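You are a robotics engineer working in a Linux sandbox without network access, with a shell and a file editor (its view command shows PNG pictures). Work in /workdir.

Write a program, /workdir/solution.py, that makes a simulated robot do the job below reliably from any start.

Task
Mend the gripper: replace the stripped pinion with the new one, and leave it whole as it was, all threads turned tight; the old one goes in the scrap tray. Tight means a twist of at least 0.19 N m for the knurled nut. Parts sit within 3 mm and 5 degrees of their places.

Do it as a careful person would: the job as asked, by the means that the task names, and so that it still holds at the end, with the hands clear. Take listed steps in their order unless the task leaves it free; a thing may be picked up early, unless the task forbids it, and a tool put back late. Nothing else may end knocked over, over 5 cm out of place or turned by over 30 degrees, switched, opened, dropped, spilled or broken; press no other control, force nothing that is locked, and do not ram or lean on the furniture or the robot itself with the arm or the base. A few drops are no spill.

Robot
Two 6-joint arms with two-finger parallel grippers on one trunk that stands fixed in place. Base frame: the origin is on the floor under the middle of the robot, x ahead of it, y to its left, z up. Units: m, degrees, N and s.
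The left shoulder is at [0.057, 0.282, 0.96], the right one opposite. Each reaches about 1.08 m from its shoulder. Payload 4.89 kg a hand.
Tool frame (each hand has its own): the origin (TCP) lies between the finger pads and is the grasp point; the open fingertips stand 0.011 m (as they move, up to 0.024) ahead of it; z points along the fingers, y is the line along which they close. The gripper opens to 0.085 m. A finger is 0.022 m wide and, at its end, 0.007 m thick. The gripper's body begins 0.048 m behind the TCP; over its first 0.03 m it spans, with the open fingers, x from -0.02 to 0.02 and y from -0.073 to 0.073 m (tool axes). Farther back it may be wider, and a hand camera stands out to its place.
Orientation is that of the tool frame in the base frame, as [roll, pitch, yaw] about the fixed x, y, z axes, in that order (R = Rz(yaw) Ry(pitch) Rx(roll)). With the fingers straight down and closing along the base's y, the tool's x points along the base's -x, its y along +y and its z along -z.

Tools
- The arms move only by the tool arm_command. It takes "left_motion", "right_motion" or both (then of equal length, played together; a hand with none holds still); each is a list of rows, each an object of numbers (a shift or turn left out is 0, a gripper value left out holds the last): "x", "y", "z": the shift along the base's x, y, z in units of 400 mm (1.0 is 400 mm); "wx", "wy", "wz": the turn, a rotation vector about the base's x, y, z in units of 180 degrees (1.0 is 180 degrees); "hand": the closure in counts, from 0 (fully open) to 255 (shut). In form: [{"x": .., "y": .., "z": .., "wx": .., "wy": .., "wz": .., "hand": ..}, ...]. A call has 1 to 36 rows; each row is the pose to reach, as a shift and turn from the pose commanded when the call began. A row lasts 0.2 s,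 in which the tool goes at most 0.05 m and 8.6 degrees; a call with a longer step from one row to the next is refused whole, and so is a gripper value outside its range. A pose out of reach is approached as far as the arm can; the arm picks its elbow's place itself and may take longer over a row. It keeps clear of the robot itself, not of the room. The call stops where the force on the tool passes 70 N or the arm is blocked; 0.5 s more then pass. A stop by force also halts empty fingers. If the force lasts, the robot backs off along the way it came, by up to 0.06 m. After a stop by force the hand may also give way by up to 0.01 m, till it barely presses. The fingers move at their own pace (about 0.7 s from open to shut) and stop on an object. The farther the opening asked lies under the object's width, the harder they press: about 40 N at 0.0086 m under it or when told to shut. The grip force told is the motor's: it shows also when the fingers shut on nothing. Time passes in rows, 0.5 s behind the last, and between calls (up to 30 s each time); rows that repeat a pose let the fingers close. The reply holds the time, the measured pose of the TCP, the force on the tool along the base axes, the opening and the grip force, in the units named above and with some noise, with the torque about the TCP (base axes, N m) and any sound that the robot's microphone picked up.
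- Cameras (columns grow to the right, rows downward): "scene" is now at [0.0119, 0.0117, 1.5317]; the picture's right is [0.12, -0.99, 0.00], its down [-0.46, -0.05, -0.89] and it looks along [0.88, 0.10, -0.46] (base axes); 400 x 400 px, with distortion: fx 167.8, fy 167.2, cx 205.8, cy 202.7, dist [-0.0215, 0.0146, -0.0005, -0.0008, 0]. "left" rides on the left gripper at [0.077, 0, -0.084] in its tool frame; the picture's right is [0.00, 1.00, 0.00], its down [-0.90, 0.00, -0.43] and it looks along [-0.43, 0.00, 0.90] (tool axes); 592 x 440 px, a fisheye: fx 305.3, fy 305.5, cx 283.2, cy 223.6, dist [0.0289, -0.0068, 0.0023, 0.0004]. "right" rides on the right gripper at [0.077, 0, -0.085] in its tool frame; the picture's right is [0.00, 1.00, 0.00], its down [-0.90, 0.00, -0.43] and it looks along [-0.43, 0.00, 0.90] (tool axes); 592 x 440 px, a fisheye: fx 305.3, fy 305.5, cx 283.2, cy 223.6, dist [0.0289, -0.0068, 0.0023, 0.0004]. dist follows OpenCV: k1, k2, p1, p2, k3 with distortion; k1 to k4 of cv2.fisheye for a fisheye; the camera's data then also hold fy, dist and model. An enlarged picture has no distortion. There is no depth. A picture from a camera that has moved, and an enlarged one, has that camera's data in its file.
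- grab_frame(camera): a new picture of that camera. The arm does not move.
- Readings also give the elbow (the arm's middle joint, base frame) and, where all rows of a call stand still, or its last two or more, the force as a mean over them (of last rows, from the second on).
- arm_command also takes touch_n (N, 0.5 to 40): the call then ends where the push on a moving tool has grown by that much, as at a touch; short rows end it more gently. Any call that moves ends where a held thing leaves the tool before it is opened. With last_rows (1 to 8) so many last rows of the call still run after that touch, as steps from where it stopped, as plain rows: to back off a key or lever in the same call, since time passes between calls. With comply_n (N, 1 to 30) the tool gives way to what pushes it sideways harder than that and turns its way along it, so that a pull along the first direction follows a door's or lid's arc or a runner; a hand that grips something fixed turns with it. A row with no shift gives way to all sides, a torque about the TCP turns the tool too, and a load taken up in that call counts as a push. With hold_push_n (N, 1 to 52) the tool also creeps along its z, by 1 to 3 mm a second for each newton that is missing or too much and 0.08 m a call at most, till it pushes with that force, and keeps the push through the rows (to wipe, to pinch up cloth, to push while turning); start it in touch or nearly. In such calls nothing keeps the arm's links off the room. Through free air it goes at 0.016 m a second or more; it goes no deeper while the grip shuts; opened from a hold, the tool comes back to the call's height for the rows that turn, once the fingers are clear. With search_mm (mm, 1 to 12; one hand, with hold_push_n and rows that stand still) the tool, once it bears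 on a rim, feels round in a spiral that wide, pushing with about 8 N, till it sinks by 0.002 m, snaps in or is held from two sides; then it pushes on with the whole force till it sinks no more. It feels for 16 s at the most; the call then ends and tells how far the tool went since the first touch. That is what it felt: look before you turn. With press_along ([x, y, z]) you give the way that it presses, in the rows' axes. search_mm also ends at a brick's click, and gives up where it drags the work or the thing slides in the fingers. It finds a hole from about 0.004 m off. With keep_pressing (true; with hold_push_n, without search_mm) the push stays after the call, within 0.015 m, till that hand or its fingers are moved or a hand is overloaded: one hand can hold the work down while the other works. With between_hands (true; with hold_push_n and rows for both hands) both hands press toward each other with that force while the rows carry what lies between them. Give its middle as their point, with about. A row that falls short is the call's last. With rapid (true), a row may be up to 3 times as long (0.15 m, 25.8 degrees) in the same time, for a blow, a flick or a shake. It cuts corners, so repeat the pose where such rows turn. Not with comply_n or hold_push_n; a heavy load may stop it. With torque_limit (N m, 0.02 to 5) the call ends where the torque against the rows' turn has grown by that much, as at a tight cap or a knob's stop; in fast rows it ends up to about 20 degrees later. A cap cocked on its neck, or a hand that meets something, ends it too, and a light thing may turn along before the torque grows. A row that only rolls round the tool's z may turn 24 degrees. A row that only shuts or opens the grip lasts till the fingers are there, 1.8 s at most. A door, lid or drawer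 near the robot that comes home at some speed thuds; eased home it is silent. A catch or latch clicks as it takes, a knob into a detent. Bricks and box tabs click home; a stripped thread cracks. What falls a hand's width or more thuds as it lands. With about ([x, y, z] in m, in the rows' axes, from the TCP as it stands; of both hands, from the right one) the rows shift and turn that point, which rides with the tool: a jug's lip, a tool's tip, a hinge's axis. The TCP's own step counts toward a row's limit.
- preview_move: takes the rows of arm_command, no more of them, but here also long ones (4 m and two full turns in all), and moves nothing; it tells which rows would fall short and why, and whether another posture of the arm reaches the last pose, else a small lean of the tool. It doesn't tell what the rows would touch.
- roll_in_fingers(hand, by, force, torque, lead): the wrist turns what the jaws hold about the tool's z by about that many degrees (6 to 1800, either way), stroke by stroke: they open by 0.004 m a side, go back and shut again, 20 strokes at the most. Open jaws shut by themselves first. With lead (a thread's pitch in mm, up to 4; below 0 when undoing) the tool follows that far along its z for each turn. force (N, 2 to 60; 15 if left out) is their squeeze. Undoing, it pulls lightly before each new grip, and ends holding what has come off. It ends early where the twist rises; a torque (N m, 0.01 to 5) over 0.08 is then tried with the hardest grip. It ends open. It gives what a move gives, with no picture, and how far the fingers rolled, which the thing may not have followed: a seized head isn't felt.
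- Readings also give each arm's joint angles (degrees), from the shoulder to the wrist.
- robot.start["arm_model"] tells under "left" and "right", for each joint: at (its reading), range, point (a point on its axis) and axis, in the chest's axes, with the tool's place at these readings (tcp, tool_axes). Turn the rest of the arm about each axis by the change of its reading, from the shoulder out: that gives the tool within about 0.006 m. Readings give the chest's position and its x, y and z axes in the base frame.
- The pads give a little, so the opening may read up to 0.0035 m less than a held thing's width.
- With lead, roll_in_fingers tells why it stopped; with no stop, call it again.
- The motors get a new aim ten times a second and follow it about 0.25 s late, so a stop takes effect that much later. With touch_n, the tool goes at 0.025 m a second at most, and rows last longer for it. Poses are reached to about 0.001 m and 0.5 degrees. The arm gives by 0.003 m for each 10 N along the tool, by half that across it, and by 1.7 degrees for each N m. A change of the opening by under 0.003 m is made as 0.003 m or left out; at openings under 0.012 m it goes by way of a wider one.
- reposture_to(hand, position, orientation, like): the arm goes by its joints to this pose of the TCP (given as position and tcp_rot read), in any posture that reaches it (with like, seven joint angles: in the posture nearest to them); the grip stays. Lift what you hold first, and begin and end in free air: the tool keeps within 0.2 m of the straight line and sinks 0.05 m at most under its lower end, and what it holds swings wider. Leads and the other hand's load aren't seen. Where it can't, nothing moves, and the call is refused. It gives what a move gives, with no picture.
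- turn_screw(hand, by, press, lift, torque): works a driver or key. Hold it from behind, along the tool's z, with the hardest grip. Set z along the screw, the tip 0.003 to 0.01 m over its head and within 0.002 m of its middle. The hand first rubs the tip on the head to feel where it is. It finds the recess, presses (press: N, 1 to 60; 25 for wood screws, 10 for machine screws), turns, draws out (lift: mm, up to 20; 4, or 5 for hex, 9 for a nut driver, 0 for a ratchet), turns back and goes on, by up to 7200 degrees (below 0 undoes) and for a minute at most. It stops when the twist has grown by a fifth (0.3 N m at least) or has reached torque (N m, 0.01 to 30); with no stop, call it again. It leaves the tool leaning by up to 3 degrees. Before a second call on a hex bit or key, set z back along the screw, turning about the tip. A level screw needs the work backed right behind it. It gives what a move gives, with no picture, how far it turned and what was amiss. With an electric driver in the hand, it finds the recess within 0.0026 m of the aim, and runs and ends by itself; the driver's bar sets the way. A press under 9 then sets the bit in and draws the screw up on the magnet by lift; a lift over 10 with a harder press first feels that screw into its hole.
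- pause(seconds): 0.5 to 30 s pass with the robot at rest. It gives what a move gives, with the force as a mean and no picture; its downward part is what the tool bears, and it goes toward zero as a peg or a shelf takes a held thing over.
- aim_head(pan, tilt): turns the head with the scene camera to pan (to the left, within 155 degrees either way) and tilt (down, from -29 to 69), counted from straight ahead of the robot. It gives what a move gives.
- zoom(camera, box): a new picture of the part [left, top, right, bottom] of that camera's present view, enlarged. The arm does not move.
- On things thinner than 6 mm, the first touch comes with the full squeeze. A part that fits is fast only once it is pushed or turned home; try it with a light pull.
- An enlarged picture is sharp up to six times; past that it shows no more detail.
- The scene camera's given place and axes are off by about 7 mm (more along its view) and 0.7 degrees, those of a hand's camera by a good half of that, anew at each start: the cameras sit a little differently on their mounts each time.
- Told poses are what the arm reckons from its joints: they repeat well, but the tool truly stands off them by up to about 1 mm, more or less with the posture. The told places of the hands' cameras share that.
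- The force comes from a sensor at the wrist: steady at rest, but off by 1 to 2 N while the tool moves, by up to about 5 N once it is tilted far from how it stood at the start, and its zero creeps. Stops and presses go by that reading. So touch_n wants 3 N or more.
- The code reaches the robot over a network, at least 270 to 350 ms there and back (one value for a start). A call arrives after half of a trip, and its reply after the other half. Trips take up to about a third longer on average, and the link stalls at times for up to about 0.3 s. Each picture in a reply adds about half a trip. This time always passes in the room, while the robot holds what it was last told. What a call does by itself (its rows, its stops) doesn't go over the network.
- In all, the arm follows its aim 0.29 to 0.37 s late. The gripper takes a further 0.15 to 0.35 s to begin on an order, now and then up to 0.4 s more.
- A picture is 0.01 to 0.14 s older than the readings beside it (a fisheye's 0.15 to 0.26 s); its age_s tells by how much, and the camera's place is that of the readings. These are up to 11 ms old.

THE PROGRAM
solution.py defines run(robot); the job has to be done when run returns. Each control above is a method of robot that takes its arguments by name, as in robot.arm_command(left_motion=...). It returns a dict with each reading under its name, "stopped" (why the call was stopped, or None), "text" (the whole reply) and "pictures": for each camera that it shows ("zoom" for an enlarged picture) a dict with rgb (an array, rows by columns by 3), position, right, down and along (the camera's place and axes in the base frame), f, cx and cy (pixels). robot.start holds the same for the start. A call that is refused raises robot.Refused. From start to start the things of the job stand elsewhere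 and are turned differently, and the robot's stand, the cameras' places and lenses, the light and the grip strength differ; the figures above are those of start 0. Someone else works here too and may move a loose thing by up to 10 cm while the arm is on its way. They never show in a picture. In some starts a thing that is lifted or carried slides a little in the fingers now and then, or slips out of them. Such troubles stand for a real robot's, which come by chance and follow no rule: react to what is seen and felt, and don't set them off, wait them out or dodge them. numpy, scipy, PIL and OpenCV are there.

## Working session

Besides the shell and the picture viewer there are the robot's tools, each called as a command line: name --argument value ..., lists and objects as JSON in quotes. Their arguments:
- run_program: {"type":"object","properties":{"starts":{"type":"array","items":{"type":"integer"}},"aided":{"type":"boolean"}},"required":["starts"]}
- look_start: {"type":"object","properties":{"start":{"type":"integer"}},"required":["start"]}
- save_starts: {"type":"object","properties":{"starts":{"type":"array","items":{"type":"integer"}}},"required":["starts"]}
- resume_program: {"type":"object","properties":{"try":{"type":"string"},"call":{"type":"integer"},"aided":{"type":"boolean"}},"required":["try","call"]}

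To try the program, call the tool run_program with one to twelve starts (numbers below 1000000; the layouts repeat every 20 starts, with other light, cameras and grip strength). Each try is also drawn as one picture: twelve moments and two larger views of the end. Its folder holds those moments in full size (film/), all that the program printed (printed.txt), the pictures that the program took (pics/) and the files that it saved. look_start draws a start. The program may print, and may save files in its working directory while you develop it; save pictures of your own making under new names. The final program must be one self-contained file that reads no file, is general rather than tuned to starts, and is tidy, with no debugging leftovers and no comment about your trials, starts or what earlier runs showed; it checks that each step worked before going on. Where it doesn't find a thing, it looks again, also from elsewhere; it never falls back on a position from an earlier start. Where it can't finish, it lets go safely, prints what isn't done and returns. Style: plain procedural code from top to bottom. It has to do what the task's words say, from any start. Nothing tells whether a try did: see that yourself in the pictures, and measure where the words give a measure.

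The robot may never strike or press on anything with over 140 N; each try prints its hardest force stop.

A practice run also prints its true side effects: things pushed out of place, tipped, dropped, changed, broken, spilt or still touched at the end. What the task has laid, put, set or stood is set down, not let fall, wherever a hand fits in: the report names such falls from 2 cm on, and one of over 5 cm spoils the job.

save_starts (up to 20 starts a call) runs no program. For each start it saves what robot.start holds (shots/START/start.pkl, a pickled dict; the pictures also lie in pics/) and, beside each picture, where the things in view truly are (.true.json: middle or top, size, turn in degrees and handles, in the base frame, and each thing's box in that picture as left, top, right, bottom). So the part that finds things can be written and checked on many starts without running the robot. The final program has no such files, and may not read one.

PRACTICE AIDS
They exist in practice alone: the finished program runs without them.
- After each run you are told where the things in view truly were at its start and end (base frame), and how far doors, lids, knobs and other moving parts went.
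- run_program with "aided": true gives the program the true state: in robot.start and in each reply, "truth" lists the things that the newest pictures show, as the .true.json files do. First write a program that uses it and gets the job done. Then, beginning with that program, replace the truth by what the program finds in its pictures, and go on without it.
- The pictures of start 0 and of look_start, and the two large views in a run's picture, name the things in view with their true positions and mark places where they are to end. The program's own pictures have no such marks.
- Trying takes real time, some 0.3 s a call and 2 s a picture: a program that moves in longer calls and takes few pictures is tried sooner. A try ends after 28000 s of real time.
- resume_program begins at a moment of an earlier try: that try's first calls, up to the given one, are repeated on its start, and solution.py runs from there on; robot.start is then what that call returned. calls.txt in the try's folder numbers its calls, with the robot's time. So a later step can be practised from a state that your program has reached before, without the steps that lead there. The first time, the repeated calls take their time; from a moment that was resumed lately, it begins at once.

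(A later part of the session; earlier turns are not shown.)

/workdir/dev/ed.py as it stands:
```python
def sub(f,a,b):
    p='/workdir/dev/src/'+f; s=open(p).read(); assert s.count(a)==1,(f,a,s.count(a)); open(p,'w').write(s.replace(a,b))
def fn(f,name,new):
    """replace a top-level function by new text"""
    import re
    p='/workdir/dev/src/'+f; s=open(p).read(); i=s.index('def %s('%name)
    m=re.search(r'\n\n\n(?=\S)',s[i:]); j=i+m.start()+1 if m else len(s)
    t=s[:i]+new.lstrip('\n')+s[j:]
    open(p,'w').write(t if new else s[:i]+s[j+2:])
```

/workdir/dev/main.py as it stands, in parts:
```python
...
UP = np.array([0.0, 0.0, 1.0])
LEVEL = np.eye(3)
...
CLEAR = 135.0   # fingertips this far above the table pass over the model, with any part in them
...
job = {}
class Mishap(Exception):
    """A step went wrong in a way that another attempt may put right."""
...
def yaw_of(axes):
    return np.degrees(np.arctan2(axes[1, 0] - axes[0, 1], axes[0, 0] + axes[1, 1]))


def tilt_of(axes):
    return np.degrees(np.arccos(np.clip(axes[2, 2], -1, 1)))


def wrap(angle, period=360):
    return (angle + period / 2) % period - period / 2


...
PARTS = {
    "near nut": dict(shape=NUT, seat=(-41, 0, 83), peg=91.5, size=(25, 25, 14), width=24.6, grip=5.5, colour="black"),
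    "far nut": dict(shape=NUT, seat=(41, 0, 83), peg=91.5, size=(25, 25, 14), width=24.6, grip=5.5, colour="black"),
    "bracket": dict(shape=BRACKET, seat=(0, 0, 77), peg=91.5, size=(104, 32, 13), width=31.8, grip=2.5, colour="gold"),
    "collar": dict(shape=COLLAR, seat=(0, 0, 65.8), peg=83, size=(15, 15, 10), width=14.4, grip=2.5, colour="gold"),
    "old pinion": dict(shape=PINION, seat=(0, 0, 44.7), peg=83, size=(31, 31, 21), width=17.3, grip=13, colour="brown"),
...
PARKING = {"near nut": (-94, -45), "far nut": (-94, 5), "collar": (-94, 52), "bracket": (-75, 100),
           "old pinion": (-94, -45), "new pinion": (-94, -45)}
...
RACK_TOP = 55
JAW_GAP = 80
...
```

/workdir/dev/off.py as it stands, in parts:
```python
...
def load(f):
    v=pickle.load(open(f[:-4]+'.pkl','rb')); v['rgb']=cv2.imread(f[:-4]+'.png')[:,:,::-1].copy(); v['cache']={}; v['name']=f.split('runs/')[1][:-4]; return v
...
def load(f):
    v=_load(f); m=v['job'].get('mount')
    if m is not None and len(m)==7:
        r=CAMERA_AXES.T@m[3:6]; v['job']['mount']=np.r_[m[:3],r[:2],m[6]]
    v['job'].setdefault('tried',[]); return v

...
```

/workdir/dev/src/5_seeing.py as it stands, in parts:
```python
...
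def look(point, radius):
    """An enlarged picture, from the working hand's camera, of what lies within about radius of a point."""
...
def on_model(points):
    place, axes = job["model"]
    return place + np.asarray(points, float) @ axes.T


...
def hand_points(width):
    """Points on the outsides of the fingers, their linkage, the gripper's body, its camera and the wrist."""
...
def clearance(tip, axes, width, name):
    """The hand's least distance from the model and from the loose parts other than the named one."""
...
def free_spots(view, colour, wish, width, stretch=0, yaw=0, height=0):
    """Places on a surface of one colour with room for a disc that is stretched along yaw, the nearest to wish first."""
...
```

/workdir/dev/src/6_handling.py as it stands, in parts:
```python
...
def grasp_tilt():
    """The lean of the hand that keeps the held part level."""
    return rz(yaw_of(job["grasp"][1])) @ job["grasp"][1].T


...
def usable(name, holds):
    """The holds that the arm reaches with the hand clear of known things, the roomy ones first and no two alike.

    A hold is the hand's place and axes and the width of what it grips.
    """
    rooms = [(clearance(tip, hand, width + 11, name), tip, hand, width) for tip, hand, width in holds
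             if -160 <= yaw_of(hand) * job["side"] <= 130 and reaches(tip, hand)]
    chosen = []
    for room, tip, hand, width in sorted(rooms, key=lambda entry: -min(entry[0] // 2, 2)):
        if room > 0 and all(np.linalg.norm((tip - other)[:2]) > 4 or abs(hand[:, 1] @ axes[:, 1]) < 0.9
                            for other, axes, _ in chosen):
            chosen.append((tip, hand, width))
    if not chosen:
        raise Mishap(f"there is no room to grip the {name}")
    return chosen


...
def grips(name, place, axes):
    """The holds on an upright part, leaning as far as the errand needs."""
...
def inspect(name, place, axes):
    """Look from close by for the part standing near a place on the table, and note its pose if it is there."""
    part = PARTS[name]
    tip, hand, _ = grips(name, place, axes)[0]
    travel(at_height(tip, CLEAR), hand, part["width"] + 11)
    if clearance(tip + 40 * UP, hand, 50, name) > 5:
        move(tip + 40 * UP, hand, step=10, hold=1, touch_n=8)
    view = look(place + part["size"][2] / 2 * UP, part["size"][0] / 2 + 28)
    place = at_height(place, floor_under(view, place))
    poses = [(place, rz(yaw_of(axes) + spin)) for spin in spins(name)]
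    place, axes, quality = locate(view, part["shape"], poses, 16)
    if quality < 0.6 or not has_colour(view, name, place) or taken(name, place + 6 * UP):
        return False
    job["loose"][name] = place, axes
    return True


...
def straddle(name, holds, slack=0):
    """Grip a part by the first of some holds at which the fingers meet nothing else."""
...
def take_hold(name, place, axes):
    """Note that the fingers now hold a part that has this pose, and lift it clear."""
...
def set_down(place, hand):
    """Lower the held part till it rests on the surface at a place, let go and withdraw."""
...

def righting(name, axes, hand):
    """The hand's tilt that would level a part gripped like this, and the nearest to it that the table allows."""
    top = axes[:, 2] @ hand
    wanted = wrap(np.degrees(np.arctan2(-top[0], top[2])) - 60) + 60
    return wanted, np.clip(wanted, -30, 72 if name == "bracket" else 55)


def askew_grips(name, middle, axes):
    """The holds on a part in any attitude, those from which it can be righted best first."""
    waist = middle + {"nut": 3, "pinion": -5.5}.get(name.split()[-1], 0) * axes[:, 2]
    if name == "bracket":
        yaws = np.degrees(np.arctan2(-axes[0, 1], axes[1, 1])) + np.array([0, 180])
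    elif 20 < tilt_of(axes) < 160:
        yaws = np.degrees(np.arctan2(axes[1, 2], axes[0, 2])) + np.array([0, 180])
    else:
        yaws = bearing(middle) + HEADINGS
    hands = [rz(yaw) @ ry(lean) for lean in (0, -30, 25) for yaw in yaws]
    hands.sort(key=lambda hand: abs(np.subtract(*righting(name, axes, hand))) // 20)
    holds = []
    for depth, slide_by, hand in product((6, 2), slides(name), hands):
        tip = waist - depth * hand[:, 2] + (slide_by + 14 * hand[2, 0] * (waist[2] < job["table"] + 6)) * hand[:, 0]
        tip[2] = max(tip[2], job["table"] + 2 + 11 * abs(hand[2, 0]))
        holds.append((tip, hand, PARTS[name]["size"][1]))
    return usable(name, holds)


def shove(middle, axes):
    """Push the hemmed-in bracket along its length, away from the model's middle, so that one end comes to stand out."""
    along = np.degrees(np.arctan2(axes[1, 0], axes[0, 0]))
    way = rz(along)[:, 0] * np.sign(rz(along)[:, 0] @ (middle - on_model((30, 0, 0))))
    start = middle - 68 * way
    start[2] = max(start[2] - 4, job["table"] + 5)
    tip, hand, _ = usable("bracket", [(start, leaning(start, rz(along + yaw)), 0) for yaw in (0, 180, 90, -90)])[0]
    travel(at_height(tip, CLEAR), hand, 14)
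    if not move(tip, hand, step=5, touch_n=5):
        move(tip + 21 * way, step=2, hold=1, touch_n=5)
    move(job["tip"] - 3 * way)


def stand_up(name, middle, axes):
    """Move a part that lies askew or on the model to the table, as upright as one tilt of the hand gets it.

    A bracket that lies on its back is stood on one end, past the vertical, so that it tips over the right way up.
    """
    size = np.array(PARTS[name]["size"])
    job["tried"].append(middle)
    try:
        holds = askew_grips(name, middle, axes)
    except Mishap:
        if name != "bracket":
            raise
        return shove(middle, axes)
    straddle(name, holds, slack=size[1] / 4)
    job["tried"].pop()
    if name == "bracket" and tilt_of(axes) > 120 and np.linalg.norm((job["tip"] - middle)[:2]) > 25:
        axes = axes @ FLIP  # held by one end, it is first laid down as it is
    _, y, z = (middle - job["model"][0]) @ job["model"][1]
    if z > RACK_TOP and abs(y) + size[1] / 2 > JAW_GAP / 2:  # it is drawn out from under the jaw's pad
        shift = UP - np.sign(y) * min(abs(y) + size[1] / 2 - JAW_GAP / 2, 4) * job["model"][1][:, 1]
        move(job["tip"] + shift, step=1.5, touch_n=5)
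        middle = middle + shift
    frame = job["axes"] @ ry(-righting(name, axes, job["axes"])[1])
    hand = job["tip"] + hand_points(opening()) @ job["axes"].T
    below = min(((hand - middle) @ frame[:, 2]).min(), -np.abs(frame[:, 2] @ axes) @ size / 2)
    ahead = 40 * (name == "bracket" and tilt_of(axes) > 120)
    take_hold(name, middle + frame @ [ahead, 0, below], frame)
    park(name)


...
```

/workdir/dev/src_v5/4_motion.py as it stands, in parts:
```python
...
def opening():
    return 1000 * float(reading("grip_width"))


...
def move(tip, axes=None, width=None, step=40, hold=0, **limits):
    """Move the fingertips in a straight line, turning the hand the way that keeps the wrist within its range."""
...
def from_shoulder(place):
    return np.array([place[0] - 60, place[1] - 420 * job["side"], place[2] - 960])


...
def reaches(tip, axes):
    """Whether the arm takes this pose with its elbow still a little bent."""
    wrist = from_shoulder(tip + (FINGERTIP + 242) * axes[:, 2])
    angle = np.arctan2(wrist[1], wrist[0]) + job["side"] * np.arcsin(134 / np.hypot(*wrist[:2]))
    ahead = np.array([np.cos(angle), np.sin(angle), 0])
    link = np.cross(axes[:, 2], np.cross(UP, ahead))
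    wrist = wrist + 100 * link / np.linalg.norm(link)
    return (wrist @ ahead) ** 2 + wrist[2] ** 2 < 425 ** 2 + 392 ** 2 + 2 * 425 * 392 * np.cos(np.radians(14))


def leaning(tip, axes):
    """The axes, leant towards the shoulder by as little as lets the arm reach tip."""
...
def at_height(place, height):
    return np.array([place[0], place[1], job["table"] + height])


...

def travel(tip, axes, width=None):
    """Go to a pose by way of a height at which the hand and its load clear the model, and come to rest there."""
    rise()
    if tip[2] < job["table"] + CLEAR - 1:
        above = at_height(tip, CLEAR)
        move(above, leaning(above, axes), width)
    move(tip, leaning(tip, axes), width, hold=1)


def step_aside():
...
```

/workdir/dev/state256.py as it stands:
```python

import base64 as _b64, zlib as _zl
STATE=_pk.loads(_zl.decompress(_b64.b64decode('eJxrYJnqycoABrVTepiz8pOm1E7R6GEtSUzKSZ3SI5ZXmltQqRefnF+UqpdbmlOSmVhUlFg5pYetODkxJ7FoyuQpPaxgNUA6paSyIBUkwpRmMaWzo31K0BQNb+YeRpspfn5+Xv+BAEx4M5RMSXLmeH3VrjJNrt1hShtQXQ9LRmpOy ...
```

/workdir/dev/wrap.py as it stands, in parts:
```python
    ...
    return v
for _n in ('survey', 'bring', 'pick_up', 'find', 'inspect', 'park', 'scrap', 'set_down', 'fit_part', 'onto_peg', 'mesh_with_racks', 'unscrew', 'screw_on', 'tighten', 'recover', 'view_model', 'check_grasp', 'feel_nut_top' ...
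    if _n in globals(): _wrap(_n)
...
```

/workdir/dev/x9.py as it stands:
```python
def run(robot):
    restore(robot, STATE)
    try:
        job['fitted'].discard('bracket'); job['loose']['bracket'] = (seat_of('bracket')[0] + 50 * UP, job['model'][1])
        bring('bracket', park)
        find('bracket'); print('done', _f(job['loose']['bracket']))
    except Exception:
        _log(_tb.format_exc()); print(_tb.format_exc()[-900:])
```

View /workdir/runs/044_start256/film.png

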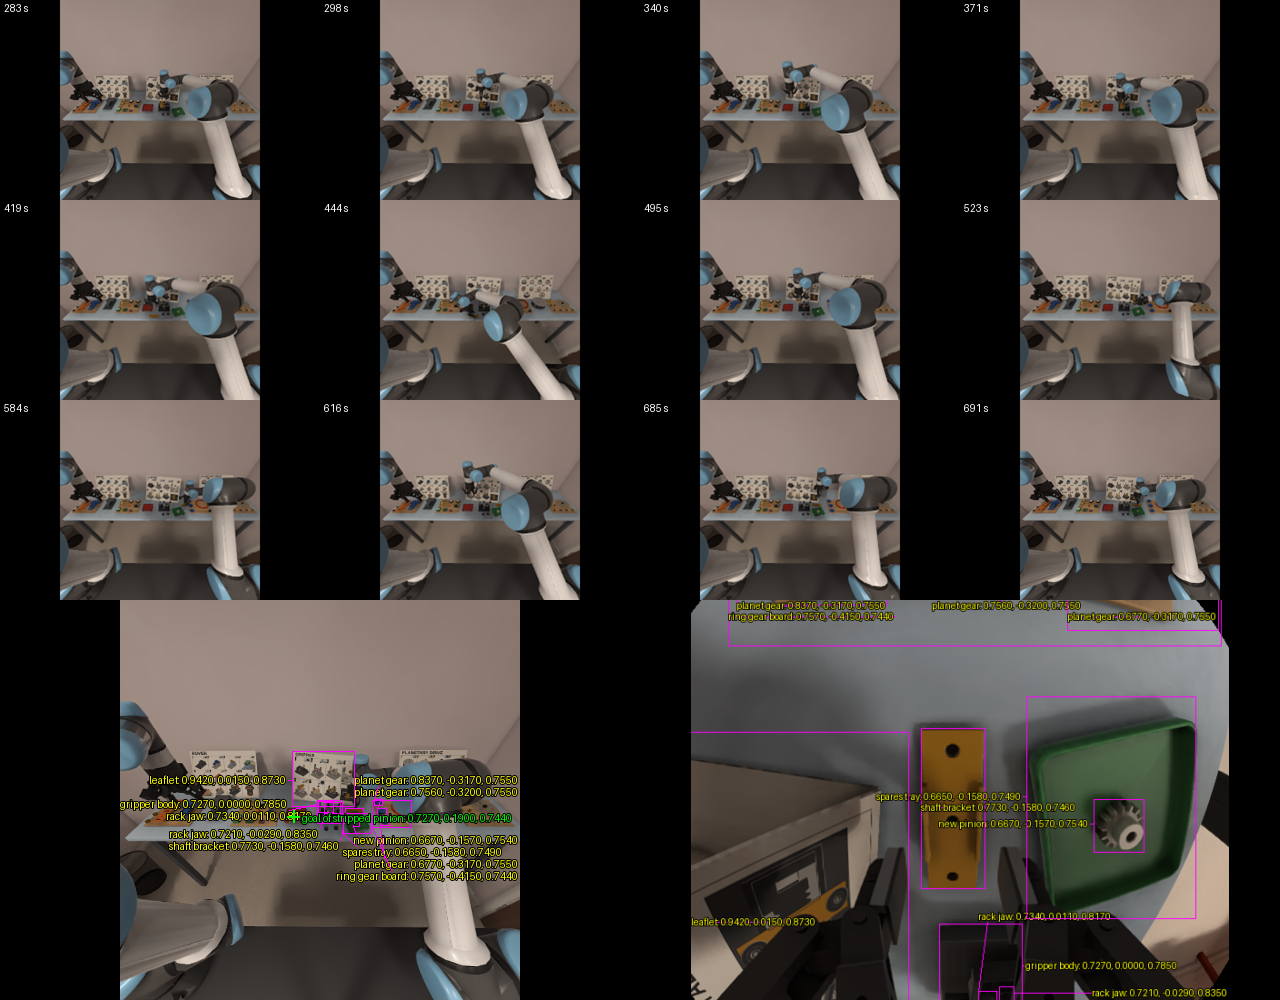

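```bash
cd /workdir; ls shots | head -3; python3 - <<'E'
import pickle,glob,numpy as np
s=pickle.load(open(sorted(glob.glob('shots/*/start.pkl'))[0],'rb'))
import pprint; pprint.pprint(s['arm_model']['right'],width=200)
E
grep -n "rack" runs/044*/log.txt | cut -c1-120 | awk '{k=$5$6$7$8$9$10$11$12$13; if(!(k in s)){s[k]=1; print}}' | head -30; grep -n "blocked" runs/044*/log.txt | cut -c150-520 | head
```

```text
0
1
10
{'at': [13.06, 6.41, 0.0, 103.1, 109.54, 90.1, 13.02],
 'axis': [[0.0, 0.0, 1.0], [-0.2259, 0.9742, 0.0], [0.0, 0.0, 0.0], [-0.2259, 0.9742, 0.0], [0.2259, -0.9742, 0.0], [-0.9742, -0.2259, -0.0006], [0.0009, -0.0015, -1.0]],
 'point': [[0.06, -0.42, 0.0], [0.0288, -0.2856, 0.0], [0.0288, -0.2856, 0.0], [0.1046, -0.4025, 0.4223], [0.4646, -0.319, 0.2914], [0.4359, -0.1953, 0.2914], [0.5334, -0.1728, 0.1915]],
 'range': [[-170.0, 170.0], [-95.0, 112.0], [0.0, 0.0], [2.0, 164.0], [-66.0, 273.0], [-170.0, 170.0], [-175.0, 175.0]],
 'slides': [False, False, False, False, False, False, False],
 'tcp': [0.5335, -0.1731, 0.0494],
 'tool_axes': [[-1.0, -0.0006, -0.0009], [-0.0006, 1.0, -0.0015], [0.0009, -0.0015, -1.0]]}
1: 284.0 > bring(bracket,park)
7: 285.3        T rack jaw [734, 12, 817] yaw -90.0 tilt 1
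8: 285.3        T rack jaw [720, -11, 817] yaw 90.0 tilt 1
11: 285.3        T shaft bracket [727, 28, 802] yaw 89.0 tilt 180
63: 293.0    < patches((v003_search,v004_search,v005_search),bracket,[726.86,0.81,816.8]) = ([728.58,28.83,786.3])
99: 305.7     < judge((v006_examine,v007_examine,v008_examine),bracket,[728.58,28.83,786.3]) = (0.386,[726.84,28.43,801.
103: 305.7    ! usable there is no room to grip the bracket
115: 335.0       T rack jaw [719, -11, 817] yaw 90.0 tilt 0
118: 335.0       T shaft bracket [711, 28, 801] yaw 90.0 tilt 178
145: 339.6    < patches((v009_search,v010_search,v011_search),bracket,[726.86,0.81,816.8]) = ([714.6,26.69,806.3],[823.9
181: 352.2     < judge((v012_examine,v013_examine,v014_examine),bracket,[714.6,26.69,806.3]) = (0.371,[710.88,28.79,800.
186: 352.2    > straddle(bracket,(([662.88,28.79,798.7],R(0.0,0.0),32))){'slack': '8'}
197: 385.3        T rack jaw [734, 11, 817] yaw -90.0 tilt 1
198: 385.3        T rack jaw [720, -12, 817] yaw 90.0 tilt 1
201: 385.3        T shaft bracket [715, 49, 876] yaw 91.0 tilt 178
222: 410.1    < patches((v016_search,v017_search,v018_search),bracket,[601.76,109.55,739.8]) = ([601.78,107.55,746.3])
231: 422.8     < judge((v019_examine,v020_examine,v021_examine),bracket,[601.78,107.55,746.3]) = (0.478,[602.14,109.95,7
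250: 457.8        T shaft bracket [659, 49, 918] yaw -90.0 tilt 150
260: 468.0     ! set_down something lies where the bracket was to go
274: 476.0       T shaft bracket [659, 50, 917] yaw -90.0 tilt 151
296: 494.8       T shaft bracket [659, 49, 918] yaw -90.0 tilt 151
342: 538.7       T rack jaw [721, -29, 835] yaw 96.0 tilt 38
345: 538.7       T shaft bracket [772, -256, 759] yaw -167.0 tilt 16
388: 549.1    < patches((v027_search,v028_search,v029_search),bracket,[770.4,-150.75,739.8]) = ([783.64,-272.62,746.3])
421: 561.9     < judge((v030_examine,v031_examine,v032_examine),bracket,[783.64,-272.62,746.3]) = (0.455,[771.14,-254.92
438: 591.4        T shaft bracket [669, 49, 879] yaw -89.0 tilt 5
462: 611.6       T shaft bracket [773, -193, 746] yaw 0.0 tilt 0
489: 616.3    < patches((v034_search,v035_search,v036_search),bracket,[772.83,-192.73,739.8]) = ([774.81,-190.71,746.3],
525: 629.0     < judge((v037_examine,v038_examine,v039_examine),bracket,[774.81,-190.71,746.3]) = (0.606,[773.21,-192.61
545: 655.9    < has_colour(v040_inspect,bracket,[773.26,-192.23,739.8]) = True
3 (right hand): the arm was blocked (forearm on something outside); the commanded pose is now t ['the right forearm leant on something, up to 81 N', 'hardest press of base, trunk or arm so far: 80 N', 'stops so far: 1']
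 8 (right hand): the arm was blocked (forearm on something outside); the commanded pose is now t ['the right forearm leant on something, up to 78 N', 'hardest press of base, trunk or arm so far: 80 N', 'stops so far: 2']
(right hand): the arm was blocked (forearm on something outside); the commanded pose is now t ['the right forearm leant on something, up to 75 N', 'hardest press of base, trunk or arm so far: 80 N', 'stops so far: 3']
```

```bash
cd /workdir; cat > dev/fk.py <<'E'
import pickle,glob,numpy as np
from scipy.spatial.transform import Rotation as R
from scipy.optimize import least_squares
s=pickle.load(open('/workdir/shots/0/start.pkl','rb'))
def rz(a): return R.from_euler('z',a,degrees=True).as_matrix()
def ry(a): return R.from_euler('y',a,degrees=True).as_matrix()
FLIP=np.diag([-1.,1,-1])
def fk(q,hand='right'):
    m=s['arm_model'][hand]; M=np.eye(3); t=np.zeros(3); pts=[]
    for a,p,at,x in zip(m['axis'],m['point'],m['at'],q):
        a=np.array(a);p=np.array(p); pts.append(1000*(M@p+t)+[0,0,960])
        r=R.from_rotvec(a*np.radians(x-at)).as_matrix()
        t=t+M@(p-r@p); M=M@r
    A=M@np.array(m['tool_axes']).T@FLIP
    return 1000*(M@np.array(m['tcp'])+t)+[0,0,960]-23.6*A[:,2],A,np.array(pts)
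def ik(tip,ax,q,hand='right'):
    def f(x):
        p,A,_=fk(x,hand); return np.r_[p-tip,300*R.from_matrix(A@ax.T).as_rotvec(),x[2]]
    return least_squares(f,q).x
if __name__=='__main__':
  for tip,h,t in (((608,139.7,793),-89,72),((628.5,220.5,831.7),-89,72),((602,306,830),-89,72),((770,-110,785),-89,72)):
    q=np.array(s['arm_model']['right']['at'],float)
    for k in np.linspace(0,1,8): q=ik(np.array(tip,float),rz(h*k),q)
    for k in np.linspace(0,1,8): q=ik(np.array(tip,float),rz(h)@ry(t*k),q)
    print(np.round(q),np.round(fk(q)[2][3:]).tolist())
E
python3 dev/fk.py; ls runs/044*/film; grep -n "call\|^" runs/044*/calls.txt | sed -n '175,200p' | cut -c1-100
```

```text
[ 17.  61.   0.  93. 195.  24. 133.] [[414.0, -306.0, 1165.0], [576.0, -257.0, 811.0], [539.0, -135.0, 811.0], [611.0, -18.0, 844.0]]
[ 23.  63.   0.  80. 192.  28. 142.] [[406.0, -266.0, 1153.0], [622.0, -175.0, 838.0], [573.0, -58.0, 838.0], [631.0, 63.0, 883.0]]
[ 30.  68.  -0.  70. 194.  34. 151.] [[396.0, -216.0, 1121.0], [623.0, -84.0, 829.0], [559.0, 25.0, 829.0], [605.0, 148.0, 881.0]]
[ -6.  56.  -0.  83. 118.  19.  68.] [[411.0, -451.0, 1198.0], [668.0, -479.0, 903.0], [682.0, -353.0, 903.0], [773.0, -268.0, 836.0]]
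00_283s.png
01_298s.png
02_340s.png
03_371s.png
04_419s.png
05_444s.png
06_495s.png
07_523s.png
08_584s.png
09_616s.png
10_685s.png
11_691s.png
175:175 422.8 s arm_command
176:176 423.0 s zoom
177:177 443.9 s arm_command
178:178 446.1 s arm_command
179:179 448.0 s arm_command
180:180 451.0 s arm_command
181:181 452.5 s arm_command
182:182 454.2 s arm_command
183:183 457.8 s arm_command
184:184 458.1 s zoom
185:185 462.2 s arm_command
186:186 466.6 s arm_command
187:187 468.0 s arm_command
188:188 469.5 s arm_command
189:189 472.4 s arm_command
190:190 476.0 s arm_command
191:191 476.3 s zoom
192:192 480.4 s arm_command
193:193 484.9 s arm_command
194:194 488.3 s arm_command
195:195 491.3 s arm_command
196:196 494.8 s arm_command
197:197 495.1 s zoom
198:198 499.3 s arm_command
199:199 504.1 s arm_command
200:200 507.4 s arm_command
```

```bash
cd /workdir/dev; python3 - <<'E'
from ed import *
# motion
sub('4_motion.py','''    """Whether the arm takes this pose with its elbow still a little bent."""''','''    """Whether the arm takes this pose with its elbow still a little bent and its forearm well above the table."""''')
sub('4_motion.py','''    return (wrist @ ahead) ** 2 + wrist[2] ** 2 < 425 ** 2 + 392 ** 2 + 2 * 425 * 392 * np.cos(np.radians(14))
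''','''    bent = (wrist @ ahead) ** 2 + wrist[2] ** 2 < 425 ** 2 + 392 ** 2 + 2 * 425 * 392 * np.cos(np.radians(14))
    return bent and wrist[2] > from_shoulder(at_height(tip, 120))[2]
''')
fn('4_motion.py','rise','''
def clear_height():
    """The height at which the hand and its load clear the model; a part gripped at a slant may hang low."""
    slanted = job["held"] and tilt_of(job["grasp"][1]) > 15
    return CLEAR + (PARTS[job["held"]]["size"][0] if slanted else 0)


def rise():
    tip = at_height(job["tip"], clear_height())
    if job["tip"][2] < tip[2] - 1:
        move(tip, None if reaches(tip, job["axes"]) else leaning(tip, job["axes"]), step=30)
    if tilt_of(job["axes"]) > 20:
        move(job["tip"], leaning(job["tip"], rz(yaw_of(job["axes"]))))
''')
fn('4_motion.py','travel','''
def travel(tip, axes, width=None):
    """Go to a pose by way of a clear height, and come to rest there."""
    rise()
    above = at_height(tip, clear_height())
    if tip[2] < above[2] - 1:
        move(above, leaning(above, axes), width)
    move(tip, leaning(tip, axes), width, hold=1)
''')
# handling
sub('6_handling.py','''    if not chosen:
        raise Mishap(f"there is no room to grip the {name}")
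    return chosen
''','''    return chosen
''')
sub('6_handling.py','''    tip, hand, _ = grips(name, place, axes)[0]
    travel(''','''    holds = grips(name, place, axes)
    if not holds:
        return False
    tip, hand, _ = holds[0]
    travel(''')
fn('6_handling.py','park','''
def park(name, yaws=None):
    """Put the held part down on a free piece of table in front of the model, with the hand at one of some headings."""
    wish = on_model([*PARKING[name], 0])
    tilt = grasp_tilt()
    above = at_height(on_model([-60, PARKING[name][1] / 2, 0]), clear_height())
    travel(above, job["model"][1] @ (LEVEL if tilt_of(tilt) > 15 else tilt))
    view = look(wish, 1000)
    if tilt[0, 2] > 0.25:  # a hand that leans forward has its wrist swung out to its own side
        yaws = yaws or (90, 60, 120)
    yaws = yaws or ((0, -90, 90) if name == "bracket" else (0,))
    stretch = 68 * (name == "bracket")
    for spare, yaw in product((40, 30, 20), job["side"] * np.array(yaws)):
        hand = job["model"][1] @ rz(yaw) @ tilt
        for place in free_spots(view, "table", wish, PARTS[name]["size"][1] + spare, stretch, yaw)[:1800:3]:
            tip = place - hand @ job["grasp"][0]
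            if reaches(tip, hand) and clearance(tip, hand, job["width"] + 11, name) > spare / 4:
                return set_down(place, hand)
    raise Mishap(f"there is no free place for the {name}")
''')
fn('6_handling.py','righting','''
def righting(axes, hand):
    """The hand's tilt that would level a part gripped like this, and the nearest to it that the table allows."""
    top = axes[:, 2] @ hand
    wanted = wrap(np.degrees(np.arctan2(-top[0], top[2])) - 60) + 60
    return wanted, np.clip(wanted, -30, 55)
''')
sub('6_handling.py','righting(name, axes, hand))) // 20','righting(axes, hand))) // 20')
fn('6_handling.py','shove','''
def shove(middle, axes):
    """Push the hemmed-in bracket along its length, away from the model's middle, so that one end comes to stand out."""
    along = np.degrees(np.arctan2(axes[1, 0], axes[0, 0]))
    way = rz(along)[:, 0] * np.sign(rz(along)[:, 0] @ (middle - on_model((30, 0, 0))))
    start = middle - 68 * way
    start[2] = max(start[2] - 4, job["table"] + 5)
    holds = usable("bracket", [(start, leaning(start, rz(along + yaw)), 0) for yaw in (0, 180, 90, -90)])
    if not holds:
        raise Mishap("there is no room to grip or to push the bracket")
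    travel(at_height(start, CLEAR), holds[0][1], 14)
    if not move(start, holds[0][1], step=5, touch_n=5):
        move(start + 21 * way, step=2, hold=1, touch_n=5)
    move(job["tip"] - 3 * way)


def hold_askew(name, middle, axes, tilt, ahead=0):
    """Take hold of a part that will be let go with the hand at a tilt, and will then come to lie so far ahead."""
    frame = job["axes"] @ ry(-tilt)
    hand = job["tip"] + hand_points(opening()) @ job["axes"].T
    below = min(((hand - middle) @ frame[:, 2]).min(), -np.abs(frame[:, 2] @ axes) @ PARTS[name]["size"] / 2)
    take_hold(name, middle + frame @ [ahead, 0, below], frame)


def turn_over(middle, axes):
    """Stand the upturned bracket on one end, past the vertical, so that it tips over; returns whether there was room."""
    ends = [rz(np.degrees(np.arctan2(axes[1, 0], axes[0, 0])) + yaw) for yaw in (0, 180)]
    holds = usable("bracket", [(middle + end @ [38, 0, 3.5], end @ ry(45), 32) for end in ends])
    if not holds or tilt_of(axes) < 170 or middle[2] > job["table"] + 12:
        return False
    straddle("bracket", holds, slack=4)
    hold_askew("bracket", middle, axes, -58, ahead=-40)
    park("bracket")
    return True
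''')
fn('6_handling.py','stand_up','''
def stand_up(name, middle, axes):
    """Move a part that lies askew or on the model to the table, as upright as one tilt of the hand gets it."""
    yaws = None
    if name == "bracket" and tilt_of(axes) > 120:
        if turn_over(middle, axes):
            return
        axes, yaws = axes @ FLIP, (-60,)  # it is laid down as it is, with one end towards the arm
    job["tried"].append(middle)
    holds = askew_grips(name, middle, axes)
    if name == "bracket" and not holds:
        return shove(middle, axes)
    width = PARTS[name]["size"][1]
    straddle(name, holds, slack=width / 4)
    job["tried"].pop()
    _, y, z = (middle - job["model"][0]) @ job["model"][1]
    under_pad = abs(y) + width / 2 - JAW_GAP / 2
    if z > RACK_TOP and under_pad > 0:  # it is drawn out from under the jaw's pad
        shift = UP - np.sign(y) * min(under_pad, 4) * job["model"][1][:, 1]
        move(job["tip"] + shift, step=1.5, touch_n=5)
        middle = middle + shift
    hold_askew(name, middle, axes, righting(axes, job["axes"])[1])
    park(name, yaws)
''')
E
sed -i "s/'restore_jaws', 'shove')/'restore_jaws', 'shove', 'turn_over')/" wrap.py
./build.sh dev restore.py state256.py x9.py; awk 'length>120' src/*.py
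```

```text
1446 main.py
    """Stand the upturned bracket on one end, past the vertical, so that it tips over; returns whether there was room."""
```

resume_program --try "040_start256" --call 117 --aided true

```text
start 256: the program ran to its end; ended at 552 s after 108 calls; force stops 0; side effects: none; picture: runs/045_start256/film.png
truly, at the start (base frame, m): rack jaw middle [0.734, 0.01, 0.817], turned -90.0 degrees; rack jaw middle [0.72, -0.01, 0.817], turned 90.0 degrees; new pinion middle [0.661, -0.158, 0.754], turned -74.0 degrees; shaft bracket middle [0.727, 0.0, 0.823], turned -90.0 degrees; knurled nut middle [0.686, 0.0, 0.83], turned -90.0 degrees; knurled nut middle [0.768, 0.0, 0.83], turned -90.0 degrees; stripped pinion middle [0.727, -0.001, 0.795], turned 0.0 degrees; grip scrap top [0.727, 0.19, 0.744], turned -90.0 degrees; planet gear middle [0.677, -0.317, 0.755], turned -90.0 degrees; planet gear middle [0.757, -0.317, 0.755], turned -90.0 degrees; ring gear board middle [0.757, -0.415, 0.744], turned -90.0 degrees; ring gear middle [0.785, -0.462, 0.755], turned -90.0 degrees; hand knob middle [0.67, -0.515, 0.758], turned 0.0 degrees; planet gear middle [0.837, -0.317, 0.755], turned -90.0 degrees; spares tray middle [0.661, -0.158, 0.749], turned -74.0 degrees; scrap tray middle [0.727, 0.19, 0.749], turned -90.0 degrees
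truly, at the end (base frame, m): rack jaw middle [0.734, 0.011, 0.817], turned -90.0 degrees; rack jaw middle [0.72, -0.011, 0.817], turned 91.0 degrees; new pinion middle [0.661, -0.158, 0.754], turned -74.0 degrees; brass collar middle [0.727, 0.0, 0.811], turned -86.0 degrees; shaft bracket middle [0.604, 0.109, 0.746], turned 0.0 degrees; knurled nut middle [0.629, -0.045, 0.747], turned 80.0 degrees; knurled nut middle [0.625, 0.01, 0.747], turned 91.0 degrees; stripped pinion middle [0.727, -0.002, 0.795], turned 4.0 degrees; grip scrap top [0.727, 0.19, 0.744], turned -90.0 degrees; scrap tray middle [0.727, 0.19, 0.749], turned -90.0 degrees; gripper body middle [0.727, 0.0, 0.785], turned -90.0 degrees; range sensor middle [0.742, 0.33, 0.763], turned -90.0 degrees; motor driver middle [0.672, 0.375, 0.758], turned -90.0 degrees; spares tray middle [0.661, -0.158, 0.749], turned -74.0 degrees; rover wheel middle [0.832, 0.327, 0.756], turned -90.0 degrees; leaflet middle [0.942, 0.015, 0.873], turned -100.0 degrees
done ([603.69,109.72,739.8],R(90.6,0.0))
```

```bash
cd /workdir; cut -c1-230 runs/045*/log.txt | awk '$1>383' | grep -v '   T [^s]\|   T str\|LOOK\|locate\|floor_under\|has_colour\|examine\|\. travel [457] ' | head -90
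```

```text
 385.7      . travel 9 [591.9, 89.6, 875.2] e [-0.1, -0.2, 0.4] R(60.5,1.5) j6 27 F [1.0, -0.3, -0.9] Tz -0.01 w 32.0 g 41.8  
 391.6      . set_down 13 [592.1, 89.6, 750.3] e [0.1, -0.2, 0.2] R(60.4,1.5) j6 27 F [0.5, -0.1, -0.8] Tz 0.0 w 32.0 g 42.0  
 393.5      . set_down 7 [592.2, 89.7, 745.9] e [0.3, -0.1, 4.8] R(60.4,1.2) j6 27 F [0.3, 0.0, -0.3] Tz 0.0 w 32.0 g 41.6 stopped in row 6 (right hand): the force on the tool changed by as much as was asked; the commanded pose no
 395.0      . set_down 1 [592.2, 89.7, 745.9] e [0.0, 0.0, 0.0] R(60.4,1.2) j6 27 F [0.52, 0.1, -0.02] Tz 0.02 w 42.8 g 0.0  
 396.6      . set_down 3 [592.3, 90.7, 771.4] e [-0.2, 0.4, 0.5] R(60.4,1.2) j6 27 F [0.1, -0.2, -1.0] Tz 0.0 w 42.8 g 0.2  
 396.6   > search(bracket)
 398.3    . rise 4 [591.9, 90.4, 875.7] e [-0.6, 0.1, 0.9] R(60.4,1.2) j6 27 F [0.5, -0.1, -0.5] Tz 0.0 w 42.8 g 0.0  
 401.0    . travel 9 [658.2, -119.2, 970.2] e [0.1, 0.2, 0.4] R(0.2,0.3) j6 -15 F [0.5, 0.4, -0.2] Tz 0.0 w 42.8 g 0.0  
 401.0       T shaft bracket [616, 131, 746] yaw 150.0 tilt 180
 403.2       T shaft bracket [616, 131, 746] yaw 150.0 tilt 180
 405.6       T shaft bracket [616, 131, 746] yaw 150.0 tilt 180
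 405.6    < patches((v016_search,v017_search,v018_search),bracket,[615.53,131.69,739.8]) = ([619.43,141.73,746.3],[629.79,105.84,806.3])
 410.3     . travel 13 [619.2, 141.6, 885.0] e [-0.2, -0.2, 0.2] R(90.7,0.3) j6 55 F [0.9, 0.1, 0.2] Tz 0.01 w 58.8 g 0.1  
 410.3        T shaft bracket [616, 131, 746] yaw 150.0 tilt 180
 414.3     . travel 13 [619.1, 141.7, 885.3] e [-0.4, 0.0, 0.5] R(0.9,0.1) j6 -34 F [0.9, -0.1, -0.2] Tz 0.0 w 58.8 g 0.1  
 414.3        T shaft bracket [616, 131, 746] yaw 150.0 tilt 180
 418.3     . travel 13 [619.1, 141.7, 885.2] e [-0.4, -0.1, 0.4] R(-89.1,0.2) j6 -124 F [0.2, 0.3, -0.1] Tz 0.0 w 58.8 g 0.1  
 418.3        T shaft bracket [616, 131, 746] yaw 150.0 tilt 180
 418.3   < search = ([615.36,131.75,745.31],R(-120.0,176.5))
 418.3   > stand_up(bracket,[615.36,131.75,745.31],R(-120.0,176.5))
 418.3    > turn_over([615.36,131.75,745.31],R(-120.0,176.5))
 418.3     < usable(bracket,(([596.36,98.84,748.81],R(-120.0,45.0),32),([634.36,164.65,748.81],R(60.0,45.0),32))) = (([596.36,98.84,748.81],R(-120.0,45.0),32))
 418.3     > straddle(bracket,(([596.36,98.84,748.81],R(-120.0,45.0),32))){'slack': '4'}
 434.9      . travel 8 [596.4, 99.4, 875.2] e [0.0, 0.6, 0.4] R(-119.8,45.4) j6 -154 F [0.3, -0.3, 0.8] Tz 0.07 w 42.8 g 0.0  
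 440.0      . straddle 11 [596.6, 99.8, 771.4] e [0.2, 1.0, 0.6] R(-119.7,45.4) j6 -154 F [0.3, -0.3, 1.0] Tz 0.07 w 42.8 g 0.0  
 442.1      . straddle 6 [596.2, 99.6, 749.6] e [-0.1, 0.8, 0.8] R(-119.7,45.3) j6 -154 F [-0.2, 0.2, 1.3] Tz 0.01 w 42.8 g 0.1  
 444.1      . squeeze 2 [596.1, 99.6, 749.7] e [-0.2, 0.8, 0.9] R(-119.7,45.3) j6 -154 F [-0.41, -0.01, 1.41] Tz 0.01 w 32.0 g 33.5  
 447.0     . lift 10 [596.0, 99.2, 787.1] e [-0.3, 0.4, 0.1] R(-119.7,45.3) j6 -154 F [0.2, -0.6, -0.5] Tz 0.05 w 32.0 g 33.6  
 449.4     . rise 7 [596.4, 99.6, 979.4] e [0.1, 0.7, 0.6] R(-119.7,45.2) j6 -154 F [-0.4, -0.4, -0.6] Tz -0.02 w 32.0 g 34.1  
 451.5     . rise 6 [596.6, 98.9, 979.8] e [0.2, 0.1, 1.0] R(-119.9,0.5) j6 -154 F [0.4, -0.2, -0.7] Tz -0.01 w 32.0 g 33.5  
 451.5     > park(bracket)
 453.7      . move 6 [596.3, 98.9, 978.8] e [-0.0, 0.1, 0.0] R(0.5,0.5) j6 -33 F [0.7, -0.2, -0.7] Tz 0.0 w 32.0 g 34.0  
 455.5         T shaft bracket [642, 51, 950] yaw -90.0 tilt 135
 455.5      < free_spots(v022_park,table,[650.85,100.05,739.8],72,..6) = []
 455.5      < free_spots(v022_park,table,[650.85,100.05,739.8],72,..6) = arr(761, 3)
 455.5      > set_down([625.21,163.79,739.8],R(90.6,58.0))
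 459.5       . travel 13 [625.1, 191.5, 979.1] e [0.1, -0.3, 0.3] R(90.8,57.9) j6 52 F [1.7, -1.0, -1.9] Tz 0.21 w 32.0 g 33.5  
 463.9       . set_down 5 [624.6, 192.5, 832.7] e [-0.3, 0.6, 0.3] R(90.6,57.8) j6 52 F [1.6, -1.0, -1.6] Tz 0.21 w 32.0 g 33.7  
 466.0       . set_down 7 [624.9, 192.5, 828.3] e [-0.1, 0.7, 4.9] R(90.8,58.0) j6 52 F [1.6, -0.6, -0.5] Tz 0.2 w 32.0 g 33.8 stopped in row 6 (right hand): the force on the tool changed by as much as was asked; the commanded pos
 467.5       . set_down 1 [624.8, 192.5, 828.3] e [-0.1, -0.0, -0.0] R(90.7,57.9) j6 52 F [1.52, -0.77, -1.04] Tz 0.22 w 42.0 g 0.0  
 469.7       . set_down 6 [625.2, 133.3, 864.9] e [-0.3, 0.2, -0.5] R(90.7,58.0) j6 59 F [1.3, -0.9, -1.7] Tz 0.16 w 42.0 g 0.0  
 469.7    < turn_over = True
 469.7   > search(bracket)
 470.8    . rise 1 [625.5, 132.5, 874.8] e [0.0, -0.6, -0.0] R(90.7,58.0) j6 59 F [0.9, -0.8, -1.9] Tz 0.11 w 42.0 g 0.1  
 473.3    . rise 8 [625.3, 132.1, 874.8] e [-0.1, -1.1, 0.0] R(90.9,0.3) j6 56 F [0.4, -0.3, 0.1] Tz 0.02 w 42.0 g 0.1  
 476.9    . travel 13 [657.9, -120.1, 969.9] e [-0.2, -0.7, 0.1] R(0.1,0.1) j6 -15 F [0.3, 0.4, -0.5] Tz 0.0 w 42.0 g 0.1  
 476.9       T shaft bracket [624, 153, 746] yaw 0.0 tilt 0
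 479.1       T shaft bracket [624, 153, 746] yaw 0.0 tilt 0
 481.5       T shaft bracket [624, 153, 746] yaw 0.0 tilt 0
 481.5    < patches((v023_search,v024_search,v025_search),bracket,[625.21,163.79,739.8]) = ([623.33,151.77,746.3],[629.79,105.84,786.3])
 486.1     . travel 13 [623.6, 151.6, 884.6] e [0.3, -0.1, -0.2] R(90.5,0.4) j6 55 F [0.5, -0.1, 0.1] Tz 0.02 w 58.8 g 0.1  
 486.1        T shaft bracket [624, 153, 746] yaw 0.0 tilt 0
 490.1     . travel 13 [623.3, 151.7, 884.6] e [0.0, -0.0, -0.2] R(0.6,0.4) j6 -35 F [0.5, -0.2, 0.2] Tz 0.01 w 58.8 g 0.0  
 490.1        T shaft bracket [624, 153, 746] yaw 0.0 tilt 0
 494.1     . travel 13 [623.6, 151.9, 884.5] e [0.2, 0.1, -0.3] R(-89.4,0.5) j6 -125 F [0.1, -0.5, 0.4] Tz 0.01 w 58.8 g 0.0  
 494.1        T shaft bracket [624, 153, 746] yaw 0.0 tilt 0
 494.1   < search = ([623.93,153.97,745.7],R(-89.5,0.0))
 494.1   > inspect(bracket,[623.93,153.97,739.2],R(90.5,0.0))
 494.1    < usable(bracket,(([623.93,153.97,741.7],R(90.5,0.0),31.8),([609.13,153.84,746.7],R(90.5,0.0),2.5),([638.73,154.1,746.7],R(90.5,0.0),2.5),([623.61,189.97,741.7],R(90.5,0.0),31.8),..14)) = (([623.93,153.97,741.7],R(90.5,0
 510.2    . move 8 [623.4, 151.6, 884.6] e [0.1, -0.2, -0.2] R(90.6,0.4) j6 55 F [0.4, -0.3, -0.2] Tz 0.0 w 58.8 g 0.1  
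 511.6    . travel 2 [623.8, 153.4, 874.7] e [-0.1, -0.5, -0.1] R(90.5,0.4) j6 55 F [0.2, -0.3, 0.2] Tz 0.01 w 42.0 g 0.0  
 516.4    . inspect 11 [624.2, 153.5, 781.0] e [0.3, -0.4, -0.7] R(90.5,0.4) j6 55 F [0.6, 0.2, 0.2] Tz 0.01 w 42.0 g 0.1  
 516.4       T shaft bracket [624, 153, 746] yaw 0.0 tilt 0
 516.4   < inspect = True
 516.4  > pick_up(bracket)
 516.4   < usable(bracket,(([623.89,153.93,742.3],R(90.9,0.0),31.8),([609.09,153.71,747.3],R(90.9,0.0),2.5),([638.69,154.15,747.3],R(90.9,0.0),2.5),([623.35,189.93,742.3],R(90.9,0.0),31.8),..14)) = (([623.89,153.93,742.3],R(90.9,0
 516.4   > straddle(bracket,(([623.89,153.93,742.3],R(90.9,0.0),31.8),([609.09,153.71,747.3],R(90.9,0.0),2.5),([638.69,154.15,747.3],R(90.9,0.0),2.5),([623.35,189.93,742.3],R(90.9,0.0),31.8),..7)){'slack': '4'}
 518.9    . straddle 2 [623.9, 153.3, 764.2] e [0.0, -0.6, -0.1] R(90.5,0.4) j6 55 F [0.1, 0.0, 0.0] Tz 0.02 w 42.0 g 0.0  
 521.0    . straddle 6 [624.1, 153.8, 742.2] e [0.2, -0.1, -0.1] R(90.5,0.4) j6 55 F [0.4, 0.0, 0.2] Tz 0.01 w 42.0 g 0.0  
 523.0    . squeeze 2 [624.1, 153.9, 742.4] e [0.2, -0.1, 0.1] R(91.0,0.4) j6 55 F [0.32, -0.14, 0.53] Tz 0.01 w 32.0 g 34.6  
 524.9   . rise 5 [623.9, 153.5, 874.1] e [0.0, -0.4, -0.7] R(91.0,0.4) j6 55 F [0.5, -0.1, -1.3] Tz -0.01 w 32.0 g 34.4  
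 524.9  > park(bracket)
 528.5   . travel 13 [666.9, 50.0, 874.0] e [0.5, -0.2, -0.8] R(0.6,0.3) j6 -27 F [0.3, 0.3, -1.0] Tz 0.0 w 32.0 g 34.0  
 528.5      T shaft bracket [667, 50, 878] yaw -90.0 tilt 0
 528.5   < free_spots(v030_park,table,[650.85,100.05,739.8],72,..6) = []
 528.5   < free_spots(v030_park,table,[650.85,100.05,739.8],72,..6) = arr(540, 3)
 528.5   > set_down([603.76,109.57,739.8],R(90.6,0.0))
 532.5    . travel 13 [604.0, 109.0, 874.4] e [0.2, -0.6, -0.4] R(90.5,0.2) j6 56 F [1.0, -0.4, -1.1] Tz 0.01 w 32.0 g 34.7  
 538.6    . set_down 13 [603.7, 109.1, 745.7] e [-0.1, -0.5, -0.6] R(90.4,0.2) j6 56 F [0.4, -0.2, -0.8] Tz 0.01 w 32.0 g 34.5  
 540.4    . set_down 7 [604.0, 109.3, 742.1] e [0.2, -0.3, 4.8] R(90.4,0.3) j6 56 F [0.2, 0.2, 0.3] Tz 0.02 w 32.0 g 34.8 stopped in row 5 (right hand): the force on the tool changed by as much as was asked; the commanded pose now
 541.9    . set_down 1 [604.0, 109.2, 742.1] e [0.0, -0.1, 0.0] R(90.4,0.3) j6 56 F [0.14, -0.02, 0.07] Tz 0.01 w 42.4 g 0.0  
 543.5    . set_down 3 [603.7, 109.2, 767.3] e [-0.3, -0.1, 0.2] R(90.4,0.3) j6 56 F [0.4, 0.1, -0.7] Tz -0.01 w 42.4 g 0.0  
 543.5 > find(bracket)
 543.5  > inspect(bracket,[603.76,109.57,739.8],R(90.4,0.0))
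 543.5   < usable(bracket,(([603.76,109.57,742.3],R(90.4,0.0),31.8),([588.96,109.47,747.3],R(90.4,0.0),2.5),([618.55,109.67,747.3],R(90.4,0.0),2.5),([603.5,145.57,742.3],R(90.4,0.0),31.8),..14)) = (([603.76,109.57,742.3],R(90.4,0.
 545.2   . rise 4 [603.6, 108.8, 874.9] e [-0.4, -0.5, 0.1] R(90.4,0.3) j6 56 F [0.2, 0.2, -0.7] Tz -0.01 w 42.4 g 0.0  
 546.6   . travel 2 [603.5, 110.2, 874.7] e [-0.3, 0.6, -0.1] R(90.4,0.2) j6 56 F [0.4, -0.4, -0.7] Tz -0.01 w 42.0 g 0.0  
 551.4   . inspect 11 [603.6, 110.0, 782.6] e [-0.2, 0.4, 0.3] R(90.4,0.2) j6 56 F [0.3, -0.2, 0.1] Tz 0.01 w 42.0 g 0.2  
 551.4      T shaft bracket [604, 109, 746] yaw 0.0 tilt 0
 551.4  < inspect = True
```

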